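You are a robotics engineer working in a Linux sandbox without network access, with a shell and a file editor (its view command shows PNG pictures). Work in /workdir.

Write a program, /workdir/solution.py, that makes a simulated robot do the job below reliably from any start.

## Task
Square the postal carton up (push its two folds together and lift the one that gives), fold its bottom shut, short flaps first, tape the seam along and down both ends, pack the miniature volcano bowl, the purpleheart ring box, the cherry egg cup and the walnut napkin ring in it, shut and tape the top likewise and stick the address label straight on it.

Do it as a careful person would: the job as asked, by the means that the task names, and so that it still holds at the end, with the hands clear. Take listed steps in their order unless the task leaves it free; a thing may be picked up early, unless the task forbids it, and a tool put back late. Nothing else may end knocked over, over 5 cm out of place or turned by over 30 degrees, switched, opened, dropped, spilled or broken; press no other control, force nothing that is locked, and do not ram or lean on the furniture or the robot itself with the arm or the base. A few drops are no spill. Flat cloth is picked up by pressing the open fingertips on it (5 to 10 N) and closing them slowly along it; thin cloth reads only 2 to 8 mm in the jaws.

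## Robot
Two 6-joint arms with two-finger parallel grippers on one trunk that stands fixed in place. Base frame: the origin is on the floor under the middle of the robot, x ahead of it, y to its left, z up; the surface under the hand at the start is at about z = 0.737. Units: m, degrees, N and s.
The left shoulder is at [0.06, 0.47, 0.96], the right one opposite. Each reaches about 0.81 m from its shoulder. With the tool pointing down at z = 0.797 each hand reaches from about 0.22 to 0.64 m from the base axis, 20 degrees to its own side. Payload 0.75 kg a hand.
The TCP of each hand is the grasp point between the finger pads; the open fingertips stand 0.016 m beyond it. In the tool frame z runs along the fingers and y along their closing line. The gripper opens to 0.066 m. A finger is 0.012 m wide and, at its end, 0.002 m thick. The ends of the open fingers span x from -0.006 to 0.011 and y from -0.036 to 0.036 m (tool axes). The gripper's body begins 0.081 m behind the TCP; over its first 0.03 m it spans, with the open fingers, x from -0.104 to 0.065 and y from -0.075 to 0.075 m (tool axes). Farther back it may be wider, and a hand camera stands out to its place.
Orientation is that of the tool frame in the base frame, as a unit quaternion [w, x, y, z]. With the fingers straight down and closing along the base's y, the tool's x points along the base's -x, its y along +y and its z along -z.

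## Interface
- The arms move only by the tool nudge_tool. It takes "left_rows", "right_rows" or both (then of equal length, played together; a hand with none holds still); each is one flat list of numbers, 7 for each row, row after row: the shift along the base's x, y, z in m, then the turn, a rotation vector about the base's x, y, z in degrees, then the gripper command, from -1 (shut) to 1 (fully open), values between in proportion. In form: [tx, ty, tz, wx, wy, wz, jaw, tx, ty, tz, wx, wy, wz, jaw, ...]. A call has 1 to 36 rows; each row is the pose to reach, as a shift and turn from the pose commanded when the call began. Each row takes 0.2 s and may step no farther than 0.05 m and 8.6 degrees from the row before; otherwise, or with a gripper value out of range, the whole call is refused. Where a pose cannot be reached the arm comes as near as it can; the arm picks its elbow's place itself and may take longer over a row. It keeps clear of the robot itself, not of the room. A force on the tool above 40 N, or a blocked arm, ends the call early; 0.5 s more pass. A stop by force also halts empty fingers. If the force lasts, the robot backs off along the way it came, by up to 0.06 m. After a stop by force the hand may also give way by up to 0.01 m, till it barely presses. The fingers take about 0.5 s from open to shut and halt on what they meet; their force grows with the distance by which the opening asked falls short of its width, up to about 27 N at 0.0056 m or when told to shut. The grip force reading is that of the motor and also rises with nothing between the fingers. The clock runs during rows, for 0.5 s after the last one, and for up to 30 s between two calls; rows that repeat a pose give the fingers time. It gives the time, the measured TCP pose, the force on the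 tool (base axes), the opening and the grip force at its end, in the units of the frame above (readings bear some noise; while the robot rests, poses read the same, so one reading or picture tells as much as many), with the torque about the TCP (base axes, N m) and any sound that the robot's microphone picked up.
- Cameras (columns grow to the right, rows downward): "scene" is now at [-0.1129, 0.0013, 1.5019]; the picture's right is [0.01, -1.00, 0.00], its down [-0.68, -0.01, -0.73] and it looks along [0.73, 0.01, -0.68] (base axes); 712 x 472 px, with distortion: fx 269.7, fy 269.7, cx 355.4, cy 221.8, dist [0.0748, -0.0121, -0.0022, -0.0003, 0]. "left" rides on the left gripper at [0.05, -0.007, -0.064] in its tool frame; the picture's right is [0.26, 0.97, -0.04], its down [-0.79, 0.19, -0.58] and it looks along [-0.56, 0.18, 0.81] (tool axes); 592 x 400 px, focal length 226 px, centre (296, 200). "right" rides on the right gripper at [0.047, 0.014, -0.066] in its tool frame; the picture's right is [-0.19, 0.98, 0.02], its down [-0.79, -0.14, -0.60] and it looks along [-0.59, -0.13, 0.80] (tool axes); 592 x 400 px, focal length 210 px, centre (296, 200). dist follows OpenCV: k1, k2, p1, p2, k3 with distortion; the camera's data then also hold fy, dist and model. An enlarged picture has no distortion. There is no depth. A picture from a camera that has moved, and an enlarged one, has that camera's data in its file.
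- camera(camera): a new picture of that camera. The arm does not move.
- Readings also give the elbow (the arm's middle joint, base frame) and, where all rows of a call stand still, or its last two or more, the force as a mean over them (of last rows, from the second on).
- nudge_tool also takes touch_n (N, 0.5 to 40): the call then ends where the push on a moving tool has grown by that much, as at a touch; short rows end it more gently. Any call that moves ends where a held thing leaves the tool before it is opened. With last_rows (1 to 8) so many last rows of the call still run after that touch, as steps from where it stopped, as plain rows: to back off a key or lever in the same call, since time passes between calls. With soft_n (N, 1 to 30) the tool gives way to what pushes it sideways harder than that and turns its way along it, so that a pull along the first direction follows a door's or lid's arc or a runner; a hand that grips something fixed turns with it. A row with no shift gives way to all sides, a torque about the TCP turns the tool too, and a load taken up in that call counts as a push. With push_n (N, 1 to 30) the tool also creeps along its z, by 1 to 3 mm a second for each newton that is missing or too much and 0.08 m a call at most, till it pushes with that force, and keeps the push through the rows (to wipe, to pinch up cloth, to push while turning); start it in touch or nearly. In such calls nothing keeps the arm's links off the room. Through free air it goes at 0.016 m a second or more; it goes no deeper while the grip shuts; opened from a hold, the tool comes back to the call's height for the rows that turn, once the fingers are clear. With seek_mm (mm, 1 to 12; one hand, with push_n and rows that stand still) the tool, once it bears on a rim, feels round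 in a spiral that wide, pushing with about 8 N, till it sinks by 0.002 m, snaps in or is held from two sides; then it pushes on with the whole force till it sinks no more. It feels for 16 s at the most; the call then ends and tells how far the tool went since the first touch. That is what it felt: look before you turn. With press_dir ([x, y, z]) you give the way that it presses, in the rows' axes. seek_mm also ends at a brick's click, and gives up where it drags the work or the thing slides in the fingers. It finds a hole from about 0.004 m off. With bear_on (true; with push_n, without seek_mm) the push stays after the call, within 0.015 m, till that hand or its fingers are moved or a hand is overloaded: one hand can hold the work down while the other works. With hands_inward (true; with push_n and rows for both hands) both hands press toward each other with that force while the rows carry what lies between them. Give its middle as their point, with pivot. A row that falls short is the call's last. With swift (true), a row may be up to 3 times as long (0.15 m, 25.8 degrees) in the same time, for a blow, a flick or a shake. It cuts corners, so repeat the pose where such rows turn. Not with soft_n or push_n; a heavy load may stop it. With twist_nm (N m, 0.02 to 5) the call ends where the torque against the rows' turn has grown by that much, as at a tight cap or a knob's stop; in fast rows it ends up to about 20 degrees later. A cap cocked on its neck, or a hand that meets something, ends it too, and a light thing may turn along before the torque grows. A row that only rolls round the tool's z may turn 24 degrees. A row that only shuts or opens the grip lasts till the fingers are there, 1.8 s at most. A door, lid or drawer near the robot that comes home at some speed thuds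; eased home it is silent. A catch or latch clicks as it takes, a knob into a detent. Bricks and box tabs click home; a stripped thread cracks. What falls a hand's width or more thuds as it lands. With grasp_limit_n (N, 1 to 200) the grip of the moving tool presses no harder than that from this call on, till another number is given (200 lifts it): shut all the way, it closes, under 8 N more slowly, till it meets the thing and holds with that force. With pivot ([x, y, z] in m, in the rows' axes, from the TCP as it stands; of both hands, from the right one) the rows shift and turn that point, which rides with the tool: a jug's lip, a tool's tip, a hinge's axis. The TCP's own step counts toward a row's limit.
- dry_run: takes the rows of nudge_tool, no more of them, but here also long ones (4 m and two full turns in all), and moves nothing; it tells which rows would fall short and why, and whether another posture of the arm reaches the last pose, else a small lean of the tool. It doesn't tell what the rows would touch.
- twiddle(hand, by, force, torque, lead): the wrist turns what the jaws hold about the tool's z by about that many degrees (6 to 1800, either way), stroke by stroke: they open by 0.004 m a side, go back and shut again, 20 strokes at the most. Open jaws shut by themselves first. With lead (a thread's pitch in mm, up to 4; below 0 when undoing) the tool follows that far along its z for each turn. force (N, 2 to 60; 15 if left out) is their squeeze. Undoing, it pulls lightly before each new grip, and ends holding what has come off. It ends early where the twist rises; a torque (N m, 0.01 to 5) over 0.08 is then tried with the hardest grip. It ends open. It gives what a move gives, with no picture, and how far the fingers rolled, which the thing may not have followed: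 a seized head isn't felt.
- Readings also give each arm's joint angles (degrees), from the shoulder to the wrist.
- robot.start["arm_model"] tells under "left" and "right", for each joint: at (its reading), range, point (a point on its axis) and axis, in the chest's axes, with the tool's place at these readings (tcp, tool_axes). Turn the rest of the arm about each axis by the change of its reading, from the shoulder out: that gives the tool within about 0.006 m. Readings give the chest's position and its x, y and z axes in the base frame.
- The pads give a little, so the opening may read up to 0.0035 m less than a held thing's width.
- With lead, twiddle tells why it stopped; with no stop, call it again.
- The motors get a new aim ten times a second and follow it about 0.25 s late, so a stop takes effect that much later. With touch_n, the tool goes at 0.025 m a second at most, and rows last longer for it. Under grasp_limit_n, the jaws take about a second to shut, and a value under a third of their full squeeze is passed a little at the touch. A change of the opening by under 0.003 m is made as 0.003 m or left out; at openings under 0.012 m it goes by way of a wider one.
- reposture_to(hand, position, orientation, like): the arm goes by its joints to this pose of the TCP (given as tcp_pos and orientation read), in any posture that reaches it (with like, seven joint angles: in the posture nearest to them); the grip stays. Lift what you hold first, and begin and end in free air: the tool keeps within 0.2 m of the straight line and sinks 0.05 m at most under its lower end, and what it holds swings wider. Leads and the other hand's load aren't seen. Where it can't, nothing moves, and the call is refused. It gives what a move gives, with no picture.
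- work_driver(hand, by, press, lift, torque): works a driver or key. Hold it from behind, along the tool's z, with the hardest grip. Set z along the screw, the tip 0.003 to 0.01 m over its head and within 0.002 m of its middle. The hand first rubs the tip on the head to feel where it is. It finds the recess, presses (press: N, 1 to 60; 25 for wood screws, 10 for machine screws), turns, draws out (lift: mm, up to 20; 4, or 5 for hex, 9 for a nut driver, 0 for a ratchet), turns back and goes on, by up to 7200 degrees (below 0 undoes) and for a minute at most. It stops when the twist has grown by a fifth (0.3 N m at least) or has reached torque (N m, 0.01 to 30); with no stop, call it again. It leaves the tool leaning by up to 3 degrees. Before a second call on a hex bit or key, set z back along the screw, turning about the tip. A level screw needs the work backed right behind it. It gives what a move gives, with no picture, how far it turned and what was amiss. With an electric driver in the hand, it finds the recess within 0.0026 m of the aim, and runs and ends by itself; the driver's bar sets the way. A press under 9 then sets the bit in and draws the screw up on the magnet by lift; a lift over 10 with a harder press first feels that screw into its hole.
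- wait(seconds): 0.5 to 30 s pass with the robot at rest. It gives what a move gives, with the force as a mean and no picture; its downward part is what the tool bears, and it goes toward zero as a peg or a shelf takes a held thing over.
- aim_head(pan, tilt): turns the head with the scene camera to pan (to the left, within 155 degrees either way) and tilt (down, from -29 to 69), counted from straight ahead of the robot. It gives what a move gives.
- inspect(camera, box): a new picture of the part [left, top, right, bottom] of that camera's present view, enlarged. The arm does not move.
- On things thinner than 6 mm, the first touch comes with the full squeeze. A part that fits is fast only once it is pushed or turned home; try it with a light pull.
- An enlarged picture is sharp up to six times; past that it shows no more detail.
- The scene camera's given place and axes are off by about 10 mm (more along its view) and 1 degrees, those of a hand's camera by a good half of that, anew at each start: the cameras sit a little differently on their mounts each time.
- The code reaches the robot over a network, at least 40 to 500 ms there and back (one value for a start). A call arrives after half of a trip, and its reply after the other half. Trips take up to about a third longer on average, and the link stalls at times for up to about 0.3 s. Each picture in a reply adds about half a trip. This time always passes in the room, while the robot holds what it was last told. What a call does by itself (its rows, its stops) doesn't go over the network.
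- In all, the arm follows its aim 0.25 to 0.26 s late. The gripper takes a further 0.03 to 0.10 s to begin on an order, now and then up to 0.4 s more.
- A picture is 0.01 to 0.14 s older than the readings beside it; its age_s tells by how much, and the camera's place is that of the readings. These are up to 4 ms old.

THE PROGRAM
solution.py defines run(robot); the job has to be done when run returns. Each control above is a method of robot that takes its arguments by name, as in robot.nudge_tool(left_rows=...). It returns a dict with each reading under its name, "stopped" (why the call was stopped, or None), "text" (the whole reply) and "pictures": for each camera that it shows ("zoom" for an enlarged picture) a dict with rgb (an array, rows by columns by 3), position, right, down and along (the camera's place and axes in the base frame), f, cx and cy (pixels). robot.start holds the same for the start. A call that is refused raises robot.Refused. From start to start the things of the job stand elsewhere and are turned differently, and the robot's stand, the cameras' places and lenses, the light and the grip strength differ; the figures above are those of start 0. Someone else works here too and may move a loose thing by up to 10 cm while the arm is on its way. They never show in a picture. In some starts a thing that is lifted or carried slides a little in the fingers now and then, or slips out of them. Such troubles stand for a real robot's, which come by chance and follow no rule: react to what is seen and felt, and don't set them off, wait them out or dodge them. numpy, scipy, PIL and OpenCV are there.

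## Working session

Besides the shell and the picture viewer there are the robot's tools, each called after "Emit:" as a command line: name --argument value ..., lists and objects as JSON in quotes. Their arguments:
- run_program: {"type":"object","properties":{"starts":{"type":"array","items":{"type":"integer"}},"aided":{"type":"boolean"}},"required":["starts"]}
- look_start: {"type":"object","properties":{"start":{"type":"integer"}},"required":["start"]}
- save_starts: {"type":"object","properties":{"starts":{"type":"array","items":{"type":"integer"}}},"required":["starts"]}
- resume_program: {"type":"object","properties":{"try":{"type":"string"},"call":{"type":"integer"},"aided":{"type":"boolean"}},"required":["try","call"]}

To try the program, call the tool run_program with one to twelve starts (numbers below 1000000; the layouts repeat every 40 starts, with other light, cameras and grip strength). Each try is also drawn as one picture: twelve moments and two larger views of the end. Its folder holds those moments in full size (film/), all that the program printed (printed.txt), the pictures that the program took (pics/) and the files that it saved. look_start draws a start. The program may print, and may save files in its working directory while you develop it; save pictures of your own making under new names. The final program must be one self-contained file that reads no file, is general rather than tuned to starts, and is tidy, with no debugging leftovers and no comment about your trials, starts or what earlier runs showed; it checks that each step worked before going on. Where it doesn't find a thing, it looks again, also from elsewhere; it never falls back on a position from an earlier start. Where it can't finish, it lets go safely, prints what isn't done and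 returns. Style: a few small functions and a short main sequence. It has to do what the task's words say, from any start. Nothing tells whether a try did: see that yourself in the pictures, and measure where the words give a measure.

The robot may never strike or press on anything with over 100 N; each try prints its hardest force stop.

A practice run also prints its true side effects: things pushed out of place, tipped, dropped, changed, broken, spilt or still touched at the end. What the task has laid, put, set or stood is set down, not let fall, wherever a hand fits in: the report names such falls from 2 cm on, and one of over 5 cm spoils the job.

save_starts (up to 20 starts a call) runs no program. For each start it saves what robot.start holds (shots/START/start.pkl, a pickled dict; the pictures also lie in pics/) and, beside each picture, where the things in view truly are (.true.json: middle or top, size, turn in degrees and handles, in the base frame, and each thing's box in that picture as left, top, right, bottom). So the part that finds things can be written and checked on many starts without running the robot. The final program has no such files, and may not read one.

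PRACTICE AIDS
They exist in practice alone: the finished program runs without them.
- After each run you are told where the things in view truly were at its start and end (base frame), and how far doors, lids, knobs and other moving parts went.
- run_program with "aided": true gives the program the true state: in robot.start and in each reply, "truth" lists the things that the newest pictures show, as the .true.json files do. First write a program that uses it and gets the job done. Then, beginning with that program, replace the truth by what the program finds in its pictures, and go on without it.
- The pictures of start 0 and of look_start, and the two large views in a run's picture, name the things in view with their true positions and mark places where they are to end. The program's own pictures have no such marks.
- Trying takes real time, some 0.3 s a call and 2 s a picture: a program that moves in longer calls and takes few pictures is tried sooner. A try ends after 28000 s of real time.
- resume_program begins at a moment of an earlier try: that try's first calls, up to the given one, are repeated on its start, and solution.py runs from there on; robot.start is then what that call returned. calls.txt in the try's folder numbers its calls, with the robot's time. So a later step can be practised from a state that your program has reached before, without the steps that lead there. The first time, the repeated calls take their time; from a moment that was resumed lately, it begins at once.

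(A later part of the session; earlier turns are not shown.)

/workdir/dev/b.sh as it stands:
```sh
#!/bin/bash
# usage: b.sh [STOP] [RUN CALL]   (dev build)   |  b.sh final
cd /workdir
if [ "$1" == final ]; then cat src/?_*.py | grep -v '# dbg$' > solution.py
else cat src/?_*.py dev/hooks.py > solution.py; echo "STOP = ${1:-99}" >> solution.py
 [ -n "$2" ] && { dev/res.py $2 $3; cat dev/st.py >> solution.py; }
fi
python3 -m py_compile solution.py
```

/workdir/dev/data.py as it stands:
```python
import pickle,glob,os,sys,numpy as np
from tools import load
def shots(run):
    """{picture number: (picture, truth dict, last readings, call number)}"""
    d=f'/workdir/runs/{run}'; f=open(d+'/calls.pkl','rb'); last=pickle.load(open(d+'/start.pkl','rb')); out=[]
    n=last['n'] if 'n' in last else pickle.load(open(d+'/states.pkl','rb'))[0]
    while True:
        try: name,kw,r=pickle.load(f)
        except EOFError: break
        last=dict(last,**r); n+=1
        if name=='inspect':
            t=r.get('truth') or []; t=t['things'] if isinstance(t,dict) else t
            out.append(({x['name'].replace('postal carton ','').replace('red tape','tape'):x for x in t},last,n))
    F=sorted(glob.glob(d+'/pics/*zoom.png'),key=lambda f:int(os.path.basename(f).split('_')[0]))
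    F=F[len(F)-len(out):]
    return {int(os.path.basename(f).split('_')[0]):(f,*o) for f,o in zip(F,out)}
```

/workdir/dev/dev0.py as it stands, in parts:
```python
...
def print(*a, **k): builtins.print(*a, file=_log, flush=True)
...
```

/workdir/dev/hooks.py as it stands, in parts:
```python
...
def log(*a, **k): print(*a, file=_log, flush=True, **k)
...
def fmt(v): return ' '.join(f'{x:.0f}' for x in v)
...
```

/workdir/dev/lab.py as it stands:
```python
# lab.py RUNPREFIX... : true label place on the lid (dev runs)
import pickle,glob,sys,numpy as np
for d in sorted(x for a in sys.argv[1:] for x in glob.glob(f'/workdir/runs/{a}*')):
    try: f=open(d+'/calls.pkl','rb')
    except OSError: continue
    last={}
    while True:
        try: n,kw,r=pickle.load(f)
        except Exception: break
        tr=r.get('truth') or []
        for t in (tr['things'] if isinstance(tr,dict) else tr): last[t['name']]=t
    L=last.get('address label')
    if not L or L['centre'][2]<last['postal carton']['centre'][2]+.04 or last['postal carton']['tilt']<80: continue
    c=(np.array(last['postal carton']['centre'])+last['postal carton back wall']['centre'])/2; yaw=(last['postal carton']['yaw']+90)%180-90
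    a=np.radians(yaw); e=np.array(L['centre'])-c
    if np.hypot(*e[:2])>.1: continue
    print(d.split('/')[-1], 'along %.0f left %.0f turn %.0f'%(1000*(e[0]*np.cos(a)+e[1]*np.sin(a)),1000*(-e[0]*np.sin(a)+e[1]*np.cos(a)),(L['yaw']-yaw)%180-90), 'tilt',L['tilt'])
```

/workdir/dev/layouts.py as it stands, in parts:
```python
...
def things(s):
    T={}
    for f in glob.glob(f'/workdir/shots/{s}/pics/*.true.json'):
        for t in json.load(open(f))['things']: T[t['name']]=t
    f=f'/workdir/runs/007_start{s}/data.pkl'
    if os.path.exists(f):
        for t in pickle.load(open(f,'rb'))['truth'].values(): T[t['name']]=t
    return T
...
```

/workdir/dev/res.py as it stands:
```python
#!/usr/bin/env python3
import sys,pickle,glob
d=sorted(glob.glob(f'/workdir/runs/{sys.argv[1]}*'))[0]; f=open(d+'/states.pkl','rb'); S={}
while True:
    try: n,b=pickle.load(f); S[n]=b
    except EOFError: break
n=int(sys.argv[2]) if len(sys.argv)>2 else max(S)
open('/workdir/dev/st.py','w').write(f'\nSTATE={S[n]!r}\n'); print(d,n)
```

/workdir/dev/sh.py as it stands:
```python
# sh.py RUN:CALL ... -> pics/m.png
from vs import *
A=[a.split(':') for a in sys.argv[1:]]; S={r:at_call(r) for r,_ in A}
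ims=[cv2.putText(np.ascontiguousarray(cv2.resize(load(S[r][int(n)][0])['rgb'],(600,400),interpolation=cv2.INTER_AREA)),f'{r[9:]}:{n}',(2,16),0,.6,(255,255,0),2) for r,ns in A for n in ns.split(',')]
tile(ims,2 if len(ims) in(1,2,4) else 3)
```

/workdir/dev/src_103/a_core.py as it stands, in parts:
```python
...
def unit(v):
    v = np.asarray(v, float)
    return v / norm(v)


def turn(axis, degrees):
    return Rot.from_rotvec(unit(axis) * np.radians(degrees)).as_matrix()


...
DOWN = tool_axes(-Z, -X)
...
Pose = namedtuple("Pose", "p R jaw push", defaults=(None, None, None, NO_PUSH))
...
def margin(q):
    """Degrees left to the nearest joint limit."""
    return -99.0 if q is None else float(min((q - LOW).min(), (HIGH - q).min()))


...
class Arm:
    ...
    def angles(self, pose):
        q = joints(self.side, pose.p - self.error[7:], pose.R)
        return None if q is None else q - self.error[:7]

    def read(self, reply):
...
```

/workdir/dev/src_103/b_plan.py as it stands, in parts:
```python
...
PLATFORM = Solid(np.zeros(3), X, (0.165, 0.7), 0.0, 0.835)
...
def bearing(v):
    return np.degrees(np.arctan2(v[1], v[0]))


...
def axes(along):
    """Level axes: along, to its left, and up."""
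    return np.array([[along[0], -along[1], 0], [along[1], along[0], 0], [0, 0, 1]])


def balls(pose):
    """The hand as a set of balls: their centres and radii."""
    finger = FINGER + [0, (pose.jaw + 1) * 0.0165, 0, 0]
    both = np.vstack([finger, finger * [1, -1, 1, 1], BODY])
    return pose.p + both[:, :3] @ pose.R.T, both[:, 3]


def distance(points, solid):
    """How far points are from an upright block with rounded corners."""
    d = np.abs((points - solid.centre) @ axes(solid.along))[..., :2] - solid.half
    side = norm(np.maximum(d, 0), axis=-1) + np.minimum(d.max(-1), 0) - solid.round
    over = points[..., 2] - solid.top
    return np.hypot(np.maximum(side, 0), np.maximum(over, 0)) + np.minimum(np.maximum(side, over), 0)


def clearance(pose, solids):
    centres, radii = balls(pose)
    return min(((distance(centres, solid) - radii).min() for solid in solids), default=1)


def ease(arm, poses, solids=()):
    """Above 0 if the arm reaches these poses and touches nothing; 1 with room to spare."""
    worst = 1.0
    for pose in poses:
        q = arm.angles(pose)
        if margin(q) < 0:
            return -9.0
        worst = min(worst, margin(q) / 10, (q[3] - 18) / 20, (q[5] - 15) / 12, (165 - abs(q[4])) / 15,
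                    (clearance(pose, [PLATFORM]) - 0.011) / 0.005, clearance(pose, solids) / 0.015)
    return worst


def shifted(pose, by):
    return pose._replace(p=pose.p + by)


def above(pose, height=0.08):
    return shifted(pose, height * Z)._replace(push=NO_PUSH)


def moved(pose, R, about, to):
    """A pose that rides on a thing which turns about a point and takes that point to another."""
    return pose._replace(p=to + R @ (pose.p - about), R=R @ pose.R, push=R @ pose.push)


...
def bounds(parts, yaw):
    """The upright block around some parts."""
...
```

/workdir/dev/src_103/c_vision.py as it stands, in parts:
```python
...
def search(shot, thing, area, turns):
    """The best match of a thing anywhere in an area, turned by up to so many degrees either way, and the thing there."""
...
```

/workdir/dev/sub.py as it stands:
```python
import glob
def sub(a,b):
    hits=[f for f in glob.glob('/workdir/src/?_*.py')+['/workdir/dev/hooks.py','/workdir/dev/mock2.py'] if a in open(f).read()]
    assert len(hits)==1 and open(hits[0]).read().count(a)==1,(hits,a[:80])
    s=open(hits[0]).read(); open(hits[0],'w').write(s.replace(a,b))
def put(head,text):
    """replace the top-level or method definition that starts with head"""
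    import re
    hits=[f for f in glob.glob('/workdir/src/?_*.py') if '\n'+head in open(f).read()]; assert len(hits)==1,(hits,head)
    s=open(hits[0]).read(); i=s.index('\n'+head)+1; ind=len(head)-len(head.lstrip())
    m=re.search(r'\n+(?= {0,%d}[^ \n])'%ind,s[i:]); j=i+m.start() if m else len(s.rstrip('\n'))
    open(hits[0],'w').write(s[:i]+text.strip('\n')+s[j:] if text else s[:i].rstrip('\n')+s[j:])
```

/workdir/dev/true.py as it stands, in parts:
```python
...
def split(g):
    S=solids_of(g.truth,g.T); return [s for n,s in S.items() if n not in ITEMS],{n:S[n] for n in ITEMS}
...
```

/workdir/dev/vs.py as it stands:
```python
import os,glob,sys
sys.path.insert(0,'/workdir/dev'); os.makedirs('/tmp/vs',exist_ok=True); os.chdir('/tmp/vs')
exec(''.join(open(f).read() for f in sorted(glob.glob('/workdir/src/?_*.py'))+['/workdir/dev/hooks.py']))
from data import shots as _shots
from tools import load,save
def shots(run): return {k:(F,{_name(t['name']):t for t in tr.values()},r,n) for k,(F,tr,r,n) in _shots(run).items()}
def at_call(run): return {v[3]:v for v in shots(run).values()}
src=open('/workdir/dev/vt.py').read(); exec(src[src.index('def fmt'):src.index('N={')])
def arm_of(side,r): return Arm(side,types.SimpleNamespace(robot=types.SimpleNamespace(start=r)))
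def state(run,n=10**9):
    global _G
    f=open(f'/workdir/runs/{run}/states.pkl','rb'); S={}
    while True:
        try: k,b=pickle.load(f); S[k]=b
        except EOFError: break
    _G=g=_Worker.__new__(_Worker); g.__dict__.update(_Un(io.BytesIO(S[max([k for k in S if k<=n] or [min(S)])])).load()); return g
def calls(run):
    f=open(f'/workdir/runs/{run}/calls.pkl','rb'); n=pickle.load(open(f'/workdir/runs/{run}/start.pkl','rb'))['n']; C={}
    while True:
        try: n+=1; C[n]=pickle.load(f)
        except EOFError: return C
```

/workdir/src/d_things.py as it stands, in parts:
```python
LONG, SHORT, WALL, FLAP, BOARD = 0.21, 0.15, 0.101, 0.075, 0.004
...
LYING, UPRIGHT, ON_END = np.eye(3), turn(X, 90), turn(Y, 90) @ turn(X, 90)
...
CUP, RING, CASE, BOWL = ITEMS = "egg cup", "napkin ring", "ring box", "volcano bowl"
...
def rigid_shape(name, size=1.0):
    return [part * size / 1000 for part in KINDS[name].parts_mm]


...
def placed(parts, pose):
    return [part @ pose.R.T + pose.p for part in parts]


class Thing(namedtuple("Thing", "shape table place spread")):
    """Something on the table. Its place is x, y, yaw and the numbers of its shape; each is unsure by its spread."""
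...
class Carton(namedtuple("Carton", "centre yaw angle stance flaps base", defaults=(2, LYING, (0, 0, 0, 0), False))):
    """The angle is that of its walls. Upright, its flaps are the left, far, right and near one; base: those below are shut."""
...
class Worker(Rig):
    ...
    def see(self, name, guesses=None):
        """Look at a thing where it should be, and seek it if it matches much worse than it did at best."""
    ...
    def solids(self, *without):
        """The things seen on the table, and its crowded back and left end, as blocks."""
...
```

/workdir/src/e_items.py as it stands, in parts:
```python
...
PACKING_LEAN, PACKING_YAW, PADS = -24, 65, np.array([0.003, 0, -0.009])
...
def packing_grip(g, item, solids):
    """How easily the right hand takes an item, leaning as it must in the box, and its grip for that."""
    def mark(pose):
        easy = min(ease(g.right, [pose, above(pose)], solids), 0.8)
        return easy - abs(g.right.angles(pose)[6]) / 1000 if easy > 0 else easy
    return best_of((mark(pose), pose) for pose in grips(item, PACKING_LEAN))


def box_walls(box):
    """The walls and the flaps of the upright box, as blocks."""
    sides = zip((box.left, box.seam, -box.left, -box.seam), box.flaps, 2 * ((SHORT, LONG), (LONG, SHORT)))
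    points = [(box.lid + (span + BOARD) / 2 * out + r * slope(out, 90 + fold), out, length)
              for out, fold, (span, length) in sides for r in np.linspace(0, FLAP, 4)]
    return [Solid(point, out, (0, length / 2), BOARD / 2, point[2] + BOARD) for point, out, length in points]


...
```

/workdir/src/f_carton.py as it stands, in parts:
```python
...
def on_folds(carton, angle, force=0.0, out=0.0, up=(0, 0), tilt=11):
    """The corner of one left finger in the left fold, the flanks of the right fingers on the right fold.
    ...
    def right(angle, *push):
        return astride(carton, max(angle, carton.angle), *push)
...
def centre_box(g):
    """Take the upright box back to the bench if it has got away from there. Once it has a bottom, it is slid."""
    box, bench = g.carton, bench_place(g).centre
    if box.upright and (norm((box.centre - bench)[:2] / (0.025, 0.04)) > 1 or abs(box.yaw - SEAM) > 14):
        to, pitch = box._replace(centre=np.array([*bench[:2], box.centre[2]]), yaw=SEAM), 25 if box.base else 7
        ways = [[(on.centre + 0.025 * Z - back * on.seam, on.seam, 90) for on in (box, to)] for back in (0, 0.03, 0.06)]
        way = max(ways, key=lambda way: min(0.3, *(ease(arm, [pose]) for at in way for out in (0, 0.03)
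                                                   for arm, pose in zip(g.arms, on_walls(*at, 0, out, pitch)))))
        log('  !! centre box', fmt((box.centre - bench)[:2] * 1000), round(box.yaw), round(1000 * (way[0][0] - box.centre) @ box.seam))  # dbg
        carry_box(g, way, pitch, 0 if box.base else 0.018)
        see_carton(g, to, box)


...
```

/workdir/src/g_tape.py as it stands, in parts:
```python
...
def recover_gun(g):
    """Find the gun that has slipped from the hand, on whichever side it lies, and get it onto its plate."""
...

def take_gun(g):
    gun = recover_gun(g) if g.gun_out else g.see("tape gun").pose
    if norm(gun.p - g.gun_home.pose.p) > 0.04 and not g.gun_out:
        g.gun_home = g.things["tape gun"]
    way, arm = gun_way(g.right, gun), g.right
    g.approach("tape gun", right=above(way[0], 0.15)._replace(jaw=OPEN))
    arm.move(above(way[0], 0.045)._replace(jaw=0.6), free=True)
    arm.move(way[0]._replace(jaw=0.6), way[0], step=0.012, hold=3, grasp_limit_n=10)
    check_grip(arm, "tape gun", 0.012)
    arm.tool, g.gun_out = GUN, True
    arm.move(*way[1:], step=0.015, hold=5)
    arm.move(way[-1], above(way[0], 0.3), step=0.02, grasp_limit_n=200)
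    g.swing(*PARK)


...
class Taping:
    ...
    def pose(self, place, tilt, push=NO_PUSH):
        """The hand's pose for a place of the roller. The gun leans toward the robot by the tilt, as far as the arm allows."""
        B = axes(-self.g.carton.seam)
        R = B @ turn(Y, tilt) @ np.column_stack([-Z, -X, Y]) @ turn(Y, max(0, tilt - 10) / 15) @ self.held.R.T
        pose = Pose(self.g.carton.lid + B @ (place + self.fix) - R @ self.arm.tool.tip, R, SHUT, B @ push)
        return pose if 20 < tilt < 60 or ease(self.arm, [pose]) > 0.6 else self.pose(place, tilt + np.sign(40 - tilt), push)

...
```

```bash
cd /workdir/dev && export OMP_NUM_THREADS=1 && cat > t_c.py <<'E'
from vs import *
for a in sys.argv[1:]:
    run,ns=a.split(':'); C=calls(run)
    for n in map(int,ns.split(',')):
        name,kw,r=C[n]
        print(run,n,name,{k:len(v)//7 for k,v in kw.items() if k.endswith('rows')},[l[:260] for l in r.get('text','').split('\n') if 'stopped' in l or 'reach' in l or 'leant' in l])
        for s in ('left','right'):
            if s+'_tcp_pos' in r: print('   ',s[0],fmt(np.array(r[s+'_tcp_pos'])*1000),'q',fmt(r[s+'_joint angles']),'F',fmt(r[s+'_contact_force']))
E
python3 t_c.py 118_start293:204,205 118_start295:234,299 118_start311:248,443,453
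```

```text
118_start293 204 nudge_tool {'left_rows': 2, 'right_rows': 2} []
    l 373 -53 792 q 55 56 0 53 14 59 -31 F -2 2 0
    r 359 -261 790 q 35 22 0 118 -1 40 1 F 1 1 2
118_start293 205 nudge_tool {'left_rows': 17, 'right_rows': 17} ['stopped in row 17 (right hand): the force on the tool passed its limit at 40 N (the readings are from after the stop); the commanded pose is now the measured one']
    l 370 -1 772 q 53 48 0 73 16 48 -35 F -4 5 1
    r 392 -220 768 q 37 33 0 103 -1 47 2 F 2 1 4
118_start295 234 nudge_tool {'left_rows': 14, 'right_rows': 14} ["left hand out of reach, approached as far as the arm can: row 9 (row 9: the arm would meet the robot's body; short by 0.004 m and 1.0 degrees)"]
    l 270 42 760 q 59 33 0 119 127 15 -139 F -1 3 4
    r 397 -232 888 q 45 24 0 93 -22 75 -54 F -3 -10 5
118_start295 299 nudge_tool {'left_rows': 9} ["left hand out of reach, approached as far as the arm can: row 1 (row 1: the arm would meet the robot's body; short by 0.026 m and 0.0 degrees)"]
    l 271 42 756 q 59 36 0 123 153 28 -166 F -6 9 11
    r 359 -126 905 q 42 19 0 96 18 58 19 F -6 -10 22
118_start311 248 nudge_tool {'right_rows': 17} ['stopped in row 17 (right hand): the force on the tool passed its limit at 44 N (the readings are from after the stop); the commanded pose is now the measured one']
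    l 338 91 908 q 39 15 0 119 82 38 -115 F 0 -0 1
    r 365 -198 858 q 35 17 0 110 19 48 28 F 1 1 4
118_start311 443 nudge_tool {'right_rows': 8} ['the right forearm leant on something, up to 20 N']
    l 301 440 1034 q 4 -22 0 117 4 84 3 F 4 -1 2
    r 369 -117 770 q 38 37 0 99 38 43 -97 F 1 1 4
118_start311 453 nudge_tool {'left_rows': 10, 'right_rows': 10} ['stopped in row 5 (left hand): the force on the tool passed its limit at 40 N (the readings are from after the stop); the commanded pose is now the measured one']
    l 402 -57 827 q 41 59 0 64 80 62 -95 F -1 1 4
    r 334 -244 814 q 17 28 0 149 130 63 -156 F 1 -4 -2
```

```bash
cd /workdir/dev && export OMP_NUM_THREADS=1 && awk '/^== 6 /{p=1} /^== 9 /{exit} p' ../runs/118_start311/log.txt | grep -vE "search" | cut -c1-165 | head -60; python3 sh.py 118_start311:429,444,448,450,456,496 && echo ok
```

```text
== 6 spread_flaps #0 call 417 t 808 cpu 82
  422 spread: 414 -84 785 yaw -15 tilt 90 a 88 bb90 bf90 tb-45 tf-39 tl8 | l -6 -6 6 F 0 -9 5 g 66 | r -1 2 1 F 3 7 3 g 66
  425 carton 0.51 399 -156 -15 88 -20 1 -24 10 | e 0 3 yaw -15 tilt 90 a 88 tb-24 tl8
== 7 pack_one #0 call 425 t 831 cpu 84
  427 napkin ring 0.78 495 84 -59 | e -3 4 yaw -141
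  pack volcano bowl -0 -900 -8 79
  in volcano bowl 0 1000 126
  439 grip: 278 101 744 yaw -113 tilt 0 z -1 21 tip 279 110 7 | r -2 2 2 F -3 -7 4 g 41
  ! 443 the right forearm leant on something, up to 20 N
  444 put: 367 -118 758 yaw -64 tilt 0 z 13 35 tip 364 -109 19 | r 5 -2 4 F 1 1 4 g 41
  448 carton 0.58 348 -145 -23 91 -20 -0 -25 48 | e 1 2 yaw -24 tilt 90 a 90 tb-24
== 8 pack_one #0 call 448 t 879 cpu 88
  !! centre box -42 10 -23 0
  450 carton 0.57 348 -144 -23 91 -20 -1 -25 51 | e 1 3 yaw -24 tilt 90 a 90 bb90 tb-24 tf-20 tl48
  ! 453 stopped in row 5 (left hand): the force on the tool passed its limit at 40 N (the readings are from after the stop)
  456 FAILED a move was cut short @1244: 370 -71 785 yaw -19 tilt 90 a 90 bb90 bf90 br90 tb-24 tf-20 tl48 | l 2 1 -1 F 2 -1 0 g 47 | r 0 0 0 F -0 -1 2 g 53
  464 carton 0.58 346 -140 -19 91 -20 -1 -24 50 | e 2 2 yaw -20 tilt 90 a 90 tb-24
== 8 pack_one #1 call 464 t 914 cpu 91
  !! centre box -44 15 -19 0
  466 carton 0.58 346 -140 -19 91 -20 -1 -24 51 | e 2 2 yaw -20 tilt 90 a 90 bb90 tb-24 tf-20 tl48
  ! 469 stopped in row 6 (left hand): the force on the tool passed its limit at 41 N (the readings are from after the stop)
  472 FAILED a move was cut short @1244: 364 -66 785 yaw -16 tilt 90 a 90 bb90 bf90 br90 tb-24 tf-20 tl48 | l 2 2 -2 F -1 2 -1 g 48 | r -0 0 0 F -2 -0 1 g 53
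  480 carton 0.59 345 -136 -16 91 -20 -1 -24 50 | e 2 2 yaw -16 tilt 90 a 90 tb-24
== 8 pack_one #2 call 480 t 948 cpu 94
  !! centre box -45 19 -16 0
  482 carton 0.58 345 -136 -16 91 -20 -1 -24 50 | e 2 3 yaw -16 tilt 90 a 90 bf90 tb-24 tf-20 tl48
  ! 485 stopped in row 7 (left hand): the force on the tool passed its limit at 40 N (the readings are from after the stop)
  488 FAILED a move was cut short @1244: 375 -70 785 yaw -16 tilt 90 a 90 bb90 bf90 br90 tb-24 tf-20 tl48 | l -0 0 -0 F 0 -0 1 g 48 | r -0 0 0 F -0 -0 -1 g 53
  496 carton 0.59 355 -141 -16 91 -20 -1 -24 50 | e 2 3 yaw -17 tilt 90 a 90 tb-24
== 8 pack_one #3 call 496 t 983 cpu 97
  !! centre box -35 14 -16 0
  498 carton 0.57 355 -141 -16 91 -20 -1 -24 51 | e 2 3 yaw -17 tilt 90 a 90 bb90 bf90 tb-24 tf-20 tl48
  502 tipped: 388 -77 785 yaw -21 tilt 90 a 90 bb90 bf90 br90 tb-24 tf-20 tl48 | l -1 5 -0 F -12 17 8 g 49 | r -5 -5 -7 F -6 -9 4 g 53
  505 carton 0.59 362 -147 -20 91 -20 -1 -24 51 | e 2 3 yaw -20 tilt 90 a 90 tb-24
  507 napkin ring 0.80 495 84 -58 | e -3 4 yaw -141
  pack egg cup -14 -900 -82
  shift egg cup left 410 40 734 -> 280 90 734 0 39 47 47 50 50 50 50 50 51 51 51 51 ease 85 100 -1.00
  522 grip: 410 41 752 yaw -132 tilt 0 z -1 37 tip 405 43 9 | l -1 4 -4 F -1 1 1 g 40
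  527 put: 282 88 755 yaw -132 tilt 1 z 1 40 tip 277 88 11 | l -0 -1 -2 F 1 -1 2 g 40
  533 carton 0.59 362 -147 -20 91 -20 -1 -24 51 | e 2 3 yaw -20 tilt 90 a 90 tb-24
== 8 pack_one #4 call 533 t 1054 cpu 106
  !! centre box -28 8 -20 0
  535 carton 0.58 362 -147 -20 91 -20 -1 -24 51 | e 2 3 yaw -20 tilt 90 a 90 bf90 tb-24 tf-20 tl48
  539 tipped: 386 -75 787 yaw -20 tilt 91 a 90 bb90 bf90 br90 tb-24 tf-20 tl48 | l 1 5 2 F -12 13 8 g 51 | r -3 -4 -7 F -3 -6 1 g 53
  542 carton 0.58 360 -145 -18 91 -20 -1 -24 51 | e 2 3 yaw -19 tilt 90 a 90 tb-24
  544 napkin ring 0.81 495 84 -58 | e -3 4 yaw -141
  pack egg cup 80 -900 -85
  in egg cup 3 8 -141
  555 grip: 284 87 752 yaw -133 tilt 0 z -1 37 tip 283 93 9 | r -0 -2 -4 F -2 -5 3 g 38
  560 put: 341 -169 767 yaw 1 tilt 2 z 13 52 tip 336 -169 22 | r -1 -2 -1 F -0 1 1 g 38
  565 carton 0.59 360 -145 -18 91 -20 -1 -24 51 | e 2 3 yaw -19 tilt 90 a 90 tb-24
ok
```

View /workdir/pics/m.png

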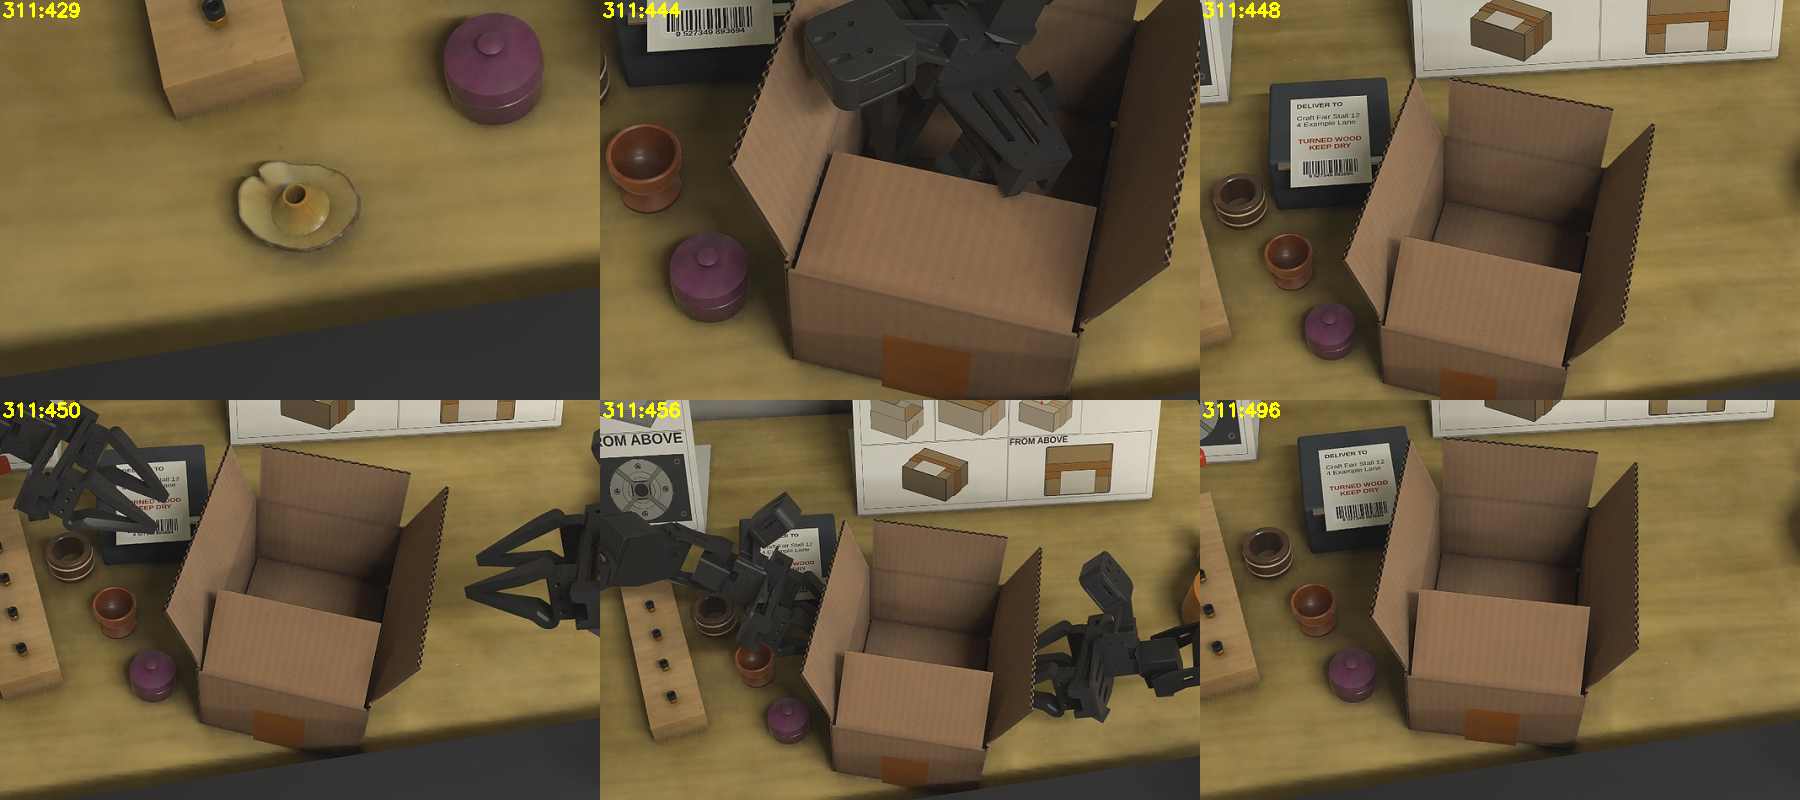

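```bash
cd /workdir/runs; echo room; grep -hE "^  in (volcano|egg|napkin|ring)" 1[01]*/log.txt | awk '{print $2, $4}' | sort | uniq -c | awk '$3<9{printf "%s:%s×%s ",$2,$3,$1}'; echo; echo flaps; for f in 1[01]*/log.txt; do grep -A1 -E "^ +[0-9]+ spread:" $f | grep -E "carton 0" | awk -v f=$f '($9>4||$11>4){print f,$9,$11}'; done; echo leant; grep -c "leant" 1[01]*/log.txt | grep -v ":0"; grep -h "leant" 1[01]*/log.txt | cut -c1-100; echo body; grep -E "meet the robot" 1[01]*/log.txt | cut -c1-60
```

```text
room
egg:3×1 napkin:2×2 napkin:7×8 napkin:8×18 ring:-2×1 ring:4×1 ring:5×1 ring:8×2 volcano:-1×1 volcano:-10×1 volcano:-2×1 volcano:0×1 volcano:1×4 volcano:2×2 volcano:3×1 volcano:6×2 volcano:7×1 
flaps
100_start42/log.txt 1 10
100_start50/log.txt 1 5
100_start51/log.txt 0 9
100_start68/log.txt -0 7
101_start133/log.txt 2 8
101_start81/log.txt 1 11
101_start89/log.txt 1 11
101_start94/log.txt 1 8
101_start96/log.txt 0 5
107_start207/log.txt 0 9
107_start230/log.txt 1 8
107_start231/log.txt 1 8
107_start238/log.txt 1 11
107_start37/log.txt 0 10
111_start204/log.txt 0 7
111_start218/log.txt 1 5
111_start232/log.txt 0 6
111_start234/log.txt 1 11
116_start241/log.txt 2 7
116_start245/log.txt 1 8
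116_start246/log.txt 1 7
116_start249/log.txt 1 9
116_start250/log.txt 0 9
116_start254/log.txt 0 12
116_start37/log.txt 0 12
118_start261/log.txt -0 5
118_start279/log.txt 1 9
118_start293/log.txt 3 17
118_start311/log.txt 1 10
leant
118_start311/log.txt:1
  ! 443 the right forearm leant on something, up to 20 N
body
116_start255/log.txt:  ! 249 left hand out of reach, approac
118_start295/log.txt:  ! 234 left hand out of reach, approac
118_start295/log.txt:  ! 299 left hand out of reach, approac
```

```bash
cd /workdir/dev && export OMP_NUM_THREADS=1 && cat > t_b.py <<'E'
from vs import *
import re
for f in sorted(glob.glob('/workdir/runs/*/log.txt')):
    run=f.split('/')[3]
    if int(run[:3])<83: continue
    for n,side in re.findall(r"! (\d+) (\w+) hand out of reach[^\n]*meet the robot",open(f).read()):
        try: r=calls(run)[int(n)][2]
        except Exception: continue
        a=arm_of(side,r); p=a.told._replace(jaw=a.gap/.033-1); c,rad=balls(p); d=distance(c,PLATFORM)-rad; k=d.argmin()
        print(run,n,side,f'{d[k]*1000:.0f}','ball',fmt(c[k]*1000),fmt((c[k]-p.p)@p.R*1000),'q',fmt(a.q))
for run in ['118_start295']:
    g=state(run,245); to=Carton(np.array([.36,-.14,g.table+.004+.0026]),-75)
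    for ang in (2,45,55,70,80,90,97):
        p=on_folds(to,ang)[0]; print(ang,f'{clearance(p,[PLATFORM])*1000:.0f}',round(ease(g.left,[p]),2),fmt(p.p*1000))
    p=on_folds(to,97)[0]
    for q in (above(shifted(p,-.025*to.seam),.06),above(shifted(p,-.15*to.seam),.16)): print(f'{clearance(q,[PLATFORM])*1000:.0f}')
E
python3 t_b.py
```

```text
083_start15 183 left 14 ball 197 -12 828 0 -60 -89 q 63 46 0 90 80 24 -107
087_start13 381 right 11 ball 188 67 839 52 0 -78 q 76 55 0 58 -20 55 56
087_start13 401 right 13 ball 190 65 833 52 0 -78 q 76 55 0 58 -20 55 56
087_start28 491 right 19 ball -75 -87 872 -0 60 -118 q 122 35 0 116 -121 91 51
088_start15 219 left 16 ball 199 97 831 0 -60 -89 q 58 32 0 123 137 18 -148
088_start7 481 right -7 ball 168 -233 839 52 0 -78 q 65 15 0 158 -168 58 -159
088_start7 498 right -6 ball 170 -232 839 52 -0 -78 q 65 16 0 158 -169 58 -159
088_start7 515 right -7 ball 168 -235 839 52 0 -78 q 65 15 0 159 -169 58 -159
088_start7 532 right -7 ball 168 -231 839 52 0 -78 q 65 15 0 158 -168 58 -159
088_start7 549 right -7 ball 167 -231 839 52 0 -78 q 66 15 0 158 -168 58 -159
088_start7 566 right -7 ball 167 -230 840 52 0 -78 q 66 15 0 158 -167 58 -159
092_start55 224 left 9 ball 192 74 838 0 -60 -89 q 60 32 0 118 115 13 -123
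116_start255 249 left 13 ball 196 77 831 -0 -60 -89 q 60 33 0 118 128 15 -139
118_start295 234 left 17 ball 200 81 832 0 -60 -89 q 59 33 0 119 127 15 -139
118_start295 299 left 8 ball 191 111 836 0 -60 -118 q 59 36 0 123 153 28 -166
2 76 0.72 299 25 777
45 72 1.0 285 43 774
55 57 1.0 282 45 770
70 16 0.44 277 44 761
80 16 0.44 277 44 761
90 13 0.33 276 45 760
97 12 0.11 276 45 760
32
82
```

```bash
cd /workdir/dev && export OMP_NUM_THREADS=1 && cat > t_s.py <<'E'
from vs import *
g=state('118_start311',425)
for S in ({BOWL: (-0.047, 0.032), CASE: (0.018, 0.034), CUP: (-0.01, -0.024), RING: (0.05, -0.034)},
          {BOWL: (-0.04, 0.034), CASE: (0.025, 0.034), CUP: (-0.01, -0.024), RING: (0.05, -0.034)},
          {BOWL: (-0.036, 0.035), CASE: (0.028, 0.034), CUP: (-0.01, -0.024), RING: (0.05, -0.034)}):
  print(S)
  for near in (0,10,16):
    box=g.carton._replace(centre=np.array([.4,-.125,g.carton.centre[2]]),yaw=-18,flaps=(-19,1,-24,near)); walls=box_walls(box); out=[]
    for name in ITEMS:
        th=Thing(partial(rigid_shape,name),g.table,(.3,.1,PACKING_YAW,1),None); grip=packing_grip(g,th.solid,[])[1]
        spots = {other: [*box.centre[:2], g.table] + axes(box.seam) @ (*slot, 2 * BOARD + 0.002) for other, slot in S.items()}
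        packed = [bounds(placed(rigid_shape(other), Pose(spots[other], LYING)), 0) for other in ITEMS if other != name]
        def room(pose):
            return min(0.012, margin(g.right.angles(pose)) / 500, *(clearance(above(pose, z), walls) for z in (0, 0.03, 0.06, 0.1)))
        place = max((moved(grip._replace(jaw=0.7), turn(Z, box.yaw + np.copysign(yaw, S[name][1])) @ turn(Y, PACKING_LEAN) @ DOWN @ grip.R.T,
                       th.solid.centre, spots[name]) for yaw in range(33, 148, 3)),
                key=lambda pose: room(pose) + 0.4 * min(0.004, clearance(pose, packed)))
        out.append(f'{name[:4]} {1000*room(place):.0f} {1000*clearance(place,packed):.0f} {bearing(-place.R[:,0])-box.yaw:.0f}')
    print(near,' | '.join(out))
E
python3 t_s.py
```

```text
{'volcano bowl': (-0.047, 0.032), 'ring box': (0.018, 0.034), 'egg cup': (-0.01, -0.024), 'napkin ring': (0.05, -0.034)}
0 egg  12 -0 -138 | napk 8 -1 -54 | ring 12 5 60 | volc 11 -2 126
10 egg  12 -0 -138 | napk 8 -1 -54 | ring 12 5 60 | volc -0 -2 126
16 egg  12 -0 -138 | napk 8 -1 -54 | ring 10 3 66 | volc -8 -2 126
{'volcano bowl': (-0.04, 0.034), 'ring box': (0.025, 0.034), 'egg cup': (-0.01, -0.024), 'napkin ring': (0.05, -0.034)}
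0 egg  12 -0 -138 | napk 8 -1 -54 | ring 12 4 60 | volc 10 -2 123
10 egg  12 -0 -138 | napk 8 -1 -54 | ring 12 4 60 | volc 7 -2 126
16 egg  12 -0 -138 | napk 8 -1 -54 | ring 12 4 60 | volc -1 -2 126
{'volcano bowl': (-0.036, 0.035), 'ring box': (0.028, 0.034), 'egg cup': (-0.01, -0.024), 'napkin ring': (0.05, -0.034)}
0 egg  12 -0 -138 | napk 8 -1 -54 | ring 12 3 60 | volc 10 -2 123
10 egg  12 -0 -138 | napk 8 -1 -54 | ring 12 3 60 | volc 8 -2 126
16 egg  12 -0 -138 | napk 8 -1 -54 | ring 12 3 60 | volc 3 -2 126
```

```bash
cd /workdir/dev && export OMP_NUM_THREADS=1 && python3 - <<'E'
from sub import *
sub("BOWL: (-0.047, 0.032), CASE: (0.018, 0.034)","BOWL: (-0.039, 0.033), CASE: (0.025, 0.034)")
sub("(clearance(pose, [PLATFORM]) - 0.011) / 0.005","(clearance(pose, [PLATFORM]) - 0.017) / 0.005")
sub('''        way = max(ways, key=lambda way: min(0.3, *(ease(arm, [pose]) for at in way for out in (0, 0.03)
''','''        way = max(ways, key=lambda way: min(0.3, *(ease(arm, [pose], g.solids("carton")) for at in way for out in (0, 0.03)
''')
E
grep -E "tape gun 0|gun back|^== " ../runs/118_start295/log.txt | grep -vE "pack_one" | cut -c1-120; cat M.sh; ./b.sh && (time timeout 560 ./M.sh) 2>&1 | tail -30 | cut -c1-170
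```

```text
  search tape gun 0.00 0.00
  106 tape gun 0.78 452 -382 -22 | e -4 -2 yaw -22
== 0 square_up #0 call 128 t 222 cpu 24
== 0 square_up #1 call 245 t 487 cpu 49
== 0 square_up #2 call 310 t 630 cpu 63
== 1 stand #0 call 361 t 777 cpu 76
== 2 fold_short_flaps #0 call 377 t 822 cpu 83
== 3 fold_long_flaps #0 call 386 t 855 cpu 85
== 4 tape #0 call 395 t 886 cpu 87
  search tape gun 0.31 0.78
  398 tape gun 0.77 425 -414 -23 | e -4 -2 yaw -22
  401 tape gun 0.70 425 -414 -22 | e -4 -2 yaw -22
  492 gun back: 420 -415 770 yaw -24 tilt 0 z -4 54 tip 362 -405 157 | l -1 -1 -0 F 2 -3 -2 g 53 | r 0 1 -0 F -0 0 -3 g 
== 5 tip_over #0 call 501 t 1091 cpu 106
== 5 tip_over #1 call 510 t 1114 cpu 108
== 6 spread_flaps #0 call 519 t 1140 cpu 110
== 11 fold_short_flaps #0 call 713 t 1551 cpu 146
== 12 fold_long_flaps #0 call 722 t 1584 cpu 147
== 13 tape #0 call 731 t 1616 cpu 149
  732 tape gun 0.77 416 -417 -25 | e -4 -2 yaw -24
  735 tape gun 0.69 416 -417 -24 | e -4 -2 yaw -24
  814 gun back: 421 -416 770 yaw -23 tilt 0 z -4 54 tip 360 -405 157 | l -0 -2 2 F -1 1 -3 g 53 | r -1 1 -0 F -0 -1 -2 g
== 14 lay_label #0 call 823 t 1800 cpu 163
== 15 press_label #0 call 856 t 1880 cpu 166
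== 16 tidy_up #0 call 876 t 1921 cpu 167
== 17 run #0 call 877 t 1921 cpu 168
#!/bin/bash
cd /workdir; echo ${@:-0 1 2 3 4 5 6 7 8 9 10 11 14 15 17 18 19 23 25 26 28} | tr ' ' '\n' | OMP_NUM_THREADS=1 xargs -P2 -I{} sh -c "python3 dev/mock2.py {} 2>&1 | grep -E '!!|ABORT|rror|FAIL|line ' | sed 's/^/{}/'"
10  !! near right carton 3 pack_one:940/put_in:921/pick:829
15  !! near left label feeder -3 tip_over:1263/carry_box:1231
15  !! near left screw rack 0 tip_over:1263/carry_box:1233
15  !! near left screw rack 4 pack_one:944/shift_item:886/pick:830
26  !! near left label feeder 4 8/make_room:1099/shift_item:886/pick:829
26  !! near left label feeder -5 8/make_room:1099/shift_item:886/pick:830
28  !! near left label feeder -1 pack_one:944/shift_item:886/pick:830
28  !! near left label feeder -1 pack_one:944/shift_item:886/pick:834
28  !! near left label feeder -1 pack_one:944/shift_item:886/pick:837

real	4m45.617s
user	9m2.654s
sys	0m1.512s
```

```bash
cd /workdir/dev && export OMP_NUM_THREADS=1 && cat > t_g.py <<'E'
from vs import *
import re
for f in sorted(glob.glob('/workdir/runs/1[01]*/log.txt')):
    run=f.split('/')[3]; T=open(f).read()
    m=re.search(r'== 4 tape #0 call (\d+)',T)
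    L=re.findall(r'^ +(\d+) tape gun 0\.\d+ (\S+) (\S+) (\S+)',T,re.M)
    if not T.startswith('calib') or len(L)<3: continue
    a,b=np.array(L[0][1:],float),np.array(L[1][1:],float)
    if norm((a-b)[:2])>6:
        C=calls(run); last=None; o=[]
        for n,(name,kw,r) in C.items():
            if n>int(L[1][0]): break
            t=r.get('truth') or []; t=t['things'] if isinstance(t,dict) else t
            for x in t:
                if 'tape gun' in x['name']:
                    c=np.array(x['centre'][:2])
                    if last is not None and norm(c-last[1])>.003: o.append(f"{last[0]}..{n}: {fmt((c-last[1])*1000)}")
                    last=n,c
        print(run,int(run[9:])%40,fmt(b-a),o)
E
python3 t_g.py
```

```text
100_start95 15 -4 -13 7 ['190..196: -4 -14']
116_start255 15 -3 -12 5 ['203..209: -3 -9']
118_start295 15 -27 -32 -1 ['187..193: -27 -32']
```

```bash
cd /workdir/dev && export OMP_NUM_THREADS=1 && python3 - <<'E'
from sub import *
sub('''def take_gun(g):
    gun = recover_gun(g) if g.gun_out else g.see("tape gun").pose
    if norm(gun.p - g.gun_home.pose.p) > 0.04 and not g.gun_out:
        g.gun_home = g.things["tape gun"]
''','''def take_gun(g):
    """Pick the gun up. If it has been moved, it is to go back to a place between the old and the new one."""
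    gun = recover_gun(g) if g.gun_out else g.see("tape gun").pose
    back = g.gun_home.pose.p - gun.p
    if norm(back) > 0.035 and not g.gun_out:
        g.gun_home = g.gun_home._replace(place=(*(gun.p + 0.035 * unit(back))[:2], bearing(gun.R[:, 0])))
''')
E
cat ../src/h_label.py; python3 lab.py 118; python3 lab.py 116
```

```text
NIP, BESIDE = 0.014, 0.03


def on_label(label, yaw, pitch, jaw, back=0.0):
    """The left fingers, one over the other, at the near edge of the label, or so far back from there."""
    along = label.R @ heading(yaw)
    return tip_at(label.p - (LABEL[0] / 2 - NIP) * label.R[:, 0] - back * along, tool_axes(slope(along, -pitch), np.cross(along, Z)), jaw)


def label_place(box):
    return Pose(box.lid + BESIDE * box.left + 0.001 * Z, axes(box.seam))


def see_label(g, length=LABEL[0]):
    """The match and the pose of the label, of which so long a part, from its far edge on, lies on the lid."""
    box, place = g.carton, label_place(g.carton)
    guess = Thing(lambda: [block((LABEL[0] - length) / 2 * X, np.diag([length, *LABEL[1:]]))], place.p[2], (*place.p[:2], box.yaw), (0.008, 0.008, 5))
    shot = g.look(place.p, 0.1)
    shot.keep_white()
    match, found = fit(shot, guess.model, guess.place, guess.spread, (16, 8, 4, 2, 1))
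    seen(g, 'label', guess._replace(place=found), match)  # dbg
    return match, guess._replace(place=found).pose


def take_label(g):
    """Pinch the label where it stands out from the feeder and peel it off; gives the angle at which the hand holds it."""
    label, solids = above(g.see("label feeder").pose, FEEDER), g.solids("label feeder")

    def mark(yaw):
        poses = on_label(label, yaw, 18, 0, 0.05), on_label(label, yaw, 18, 0)
        return min(0.8, ease(g.left, poses, solids), ease(g.left, [on_label(label_place(g.carton), yaw, 27, SHUT)])) - abs(yaw) / 100
    yaw = max(range(-25, 26, 5), key=mark)
    log('  label yaw', yaw, round(mark(yaw), 2))  # dbg
    on = partial(on_label, label, yaw, 18)
    g.approach("label feeder", above(on(0, 0.05), 0.1))
    g.left.move(on(0, 0.05), on(0, 0.025), step=0.02, free=True)
    g.left.move(on(0), above(on(SHUT), 0.003), step=0.008, hold=3)
    note(g, 'pinch', 'label')  # dbg
    g.left.move(*(above(on(SHUT, 0.3 * up), up) for up in (0.01, 0.1)), step=0.006)
    note(g, 'lifted', 'label')  # dbg
    return yaw


def dab(g, label, along, force, up=0.0):
    return tip_at(label.p + along * label.R[:, 0] + up * Z, tool_axes(slope(g.carton.seam, -75), -g.carton.seam), 0.2, -force * Z)


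def lay_label(g):
    """Lay the label beside the seam, set it straight by sight, and pin it with the right hand while the left lets go."""
    yaw, place = take_label(g), label_place(g.carton)
    on = partial(on_label, place, yaw)
    g.left.move(above(on(18, SHUT), 0.1), step=0.02, free=True)
    g.left.move(above(on(18, SHUT), 0.04), above(on(22, SHUT), 0.02), step=0.006)
    for _ in range(4):
        match, label = see_label(g, 0.06)
        if match < 0.2:
            raise Failed("the label is not in the hand")
        if norm(label.p - place.p) < 0.004 and norm(rotvec(label.R @ place.R.T)) < 1.5:
            break
        on = partial(on_label, moved(on.args[0], place.R @ label.R.T, label.p, place.p), yaw)
        g.left.move(above(on(22, SHUT), 0.035), above(on(22, SHUT), 0.02), step=0.004)
    g.left.move(above(on(27, SHUT), 0.009), step=0.004)
    g.right.swing(dab(g, label, 0.04, 0, 0.1))
    g.right.move(dab(g, label, 0.04, 0, 0.02), free=True)
    g.right.move(dab(g, label, 0.04, 0), dab(g, label, 0.04, 7), step=0.006)
    note(g, 'pinned', 'label')  # dbg
    g.left.move(g.left.goal._replace(jaw=-0.8), hold=2)
    g.left.move(above(on(27, -0.8, 0.04), 0.011), step=0.004)
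    g.left.move(above(shifted(on(27, -0.8, 0.06), 0.14 * g.carton.left)))
    g.right.move(above(g.right.goal))


def press_label(g):
    """Dab the label on all along; wiping would drag the box."""
    on = partial(dab, g, see_label(g)[1])
    g.right.swing(on(0.049, 0, 0.08))
    for along in np.linspace(0.049, -0.049, 7):
        g.right.move(on(along, 0, 0.012), free=True)
        g.right.move(on(along, 0), *3 * [on(along, 7)], on(along, 0, 0.012), step=0.006)
    g.right.move(above(g.right.goal))
    g.pressed = True


def labelled(g):
    match, label = see_label(g)
    return g.pressed and match > 0.3 and abs(label.R[:, 0] @ g.carton.left) < 0.09
118_start260 along -1 left 22 turn 0 tilt 0
118_start261 along -3 left 29 turn 0 tilt 0
118_start263 along -0 left 26 turn 3 tilt 0
118_start266 along 2 left 26 turn 0 tilt 0
118_start268 along -1 left 28 turn 0 tilt 0
118_start269 along -1 left 25 turn 3 tilt 0
118_start279 along 28 left 27 turn -1 tilt 0
118_start293 along 1 left 28 turn 0 tilt 0
118_start295 along 1 left 27 turn 2 tilt 0
118_start311 along -0 left 25 turn 1 tilt 0
116_start241 along 1 left 27 turn 2 tilt 0
116_start243 along -0 left 25 turn -1 tilt 0
116_start245 along -3 left 30 turn 1 tilt 0
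116_start249 along 3 left 30 turn 1 tilt 0
116_start250 along 0 left 30 turn 0 tilt 0
116_start251 along -0 left 28 turn 1 tilt 0
116_start253 along 2 left 28 turn 1 tilt 0
116_start254 along 3 left 30 turn 0 tilt 0
116_start255 along 1 left 25 turn 1 tilt 0
116_start272 along 1 left 32 turn 3 tilt 0
116_start37 along 2 left 28 turn 1 tilt 0
```

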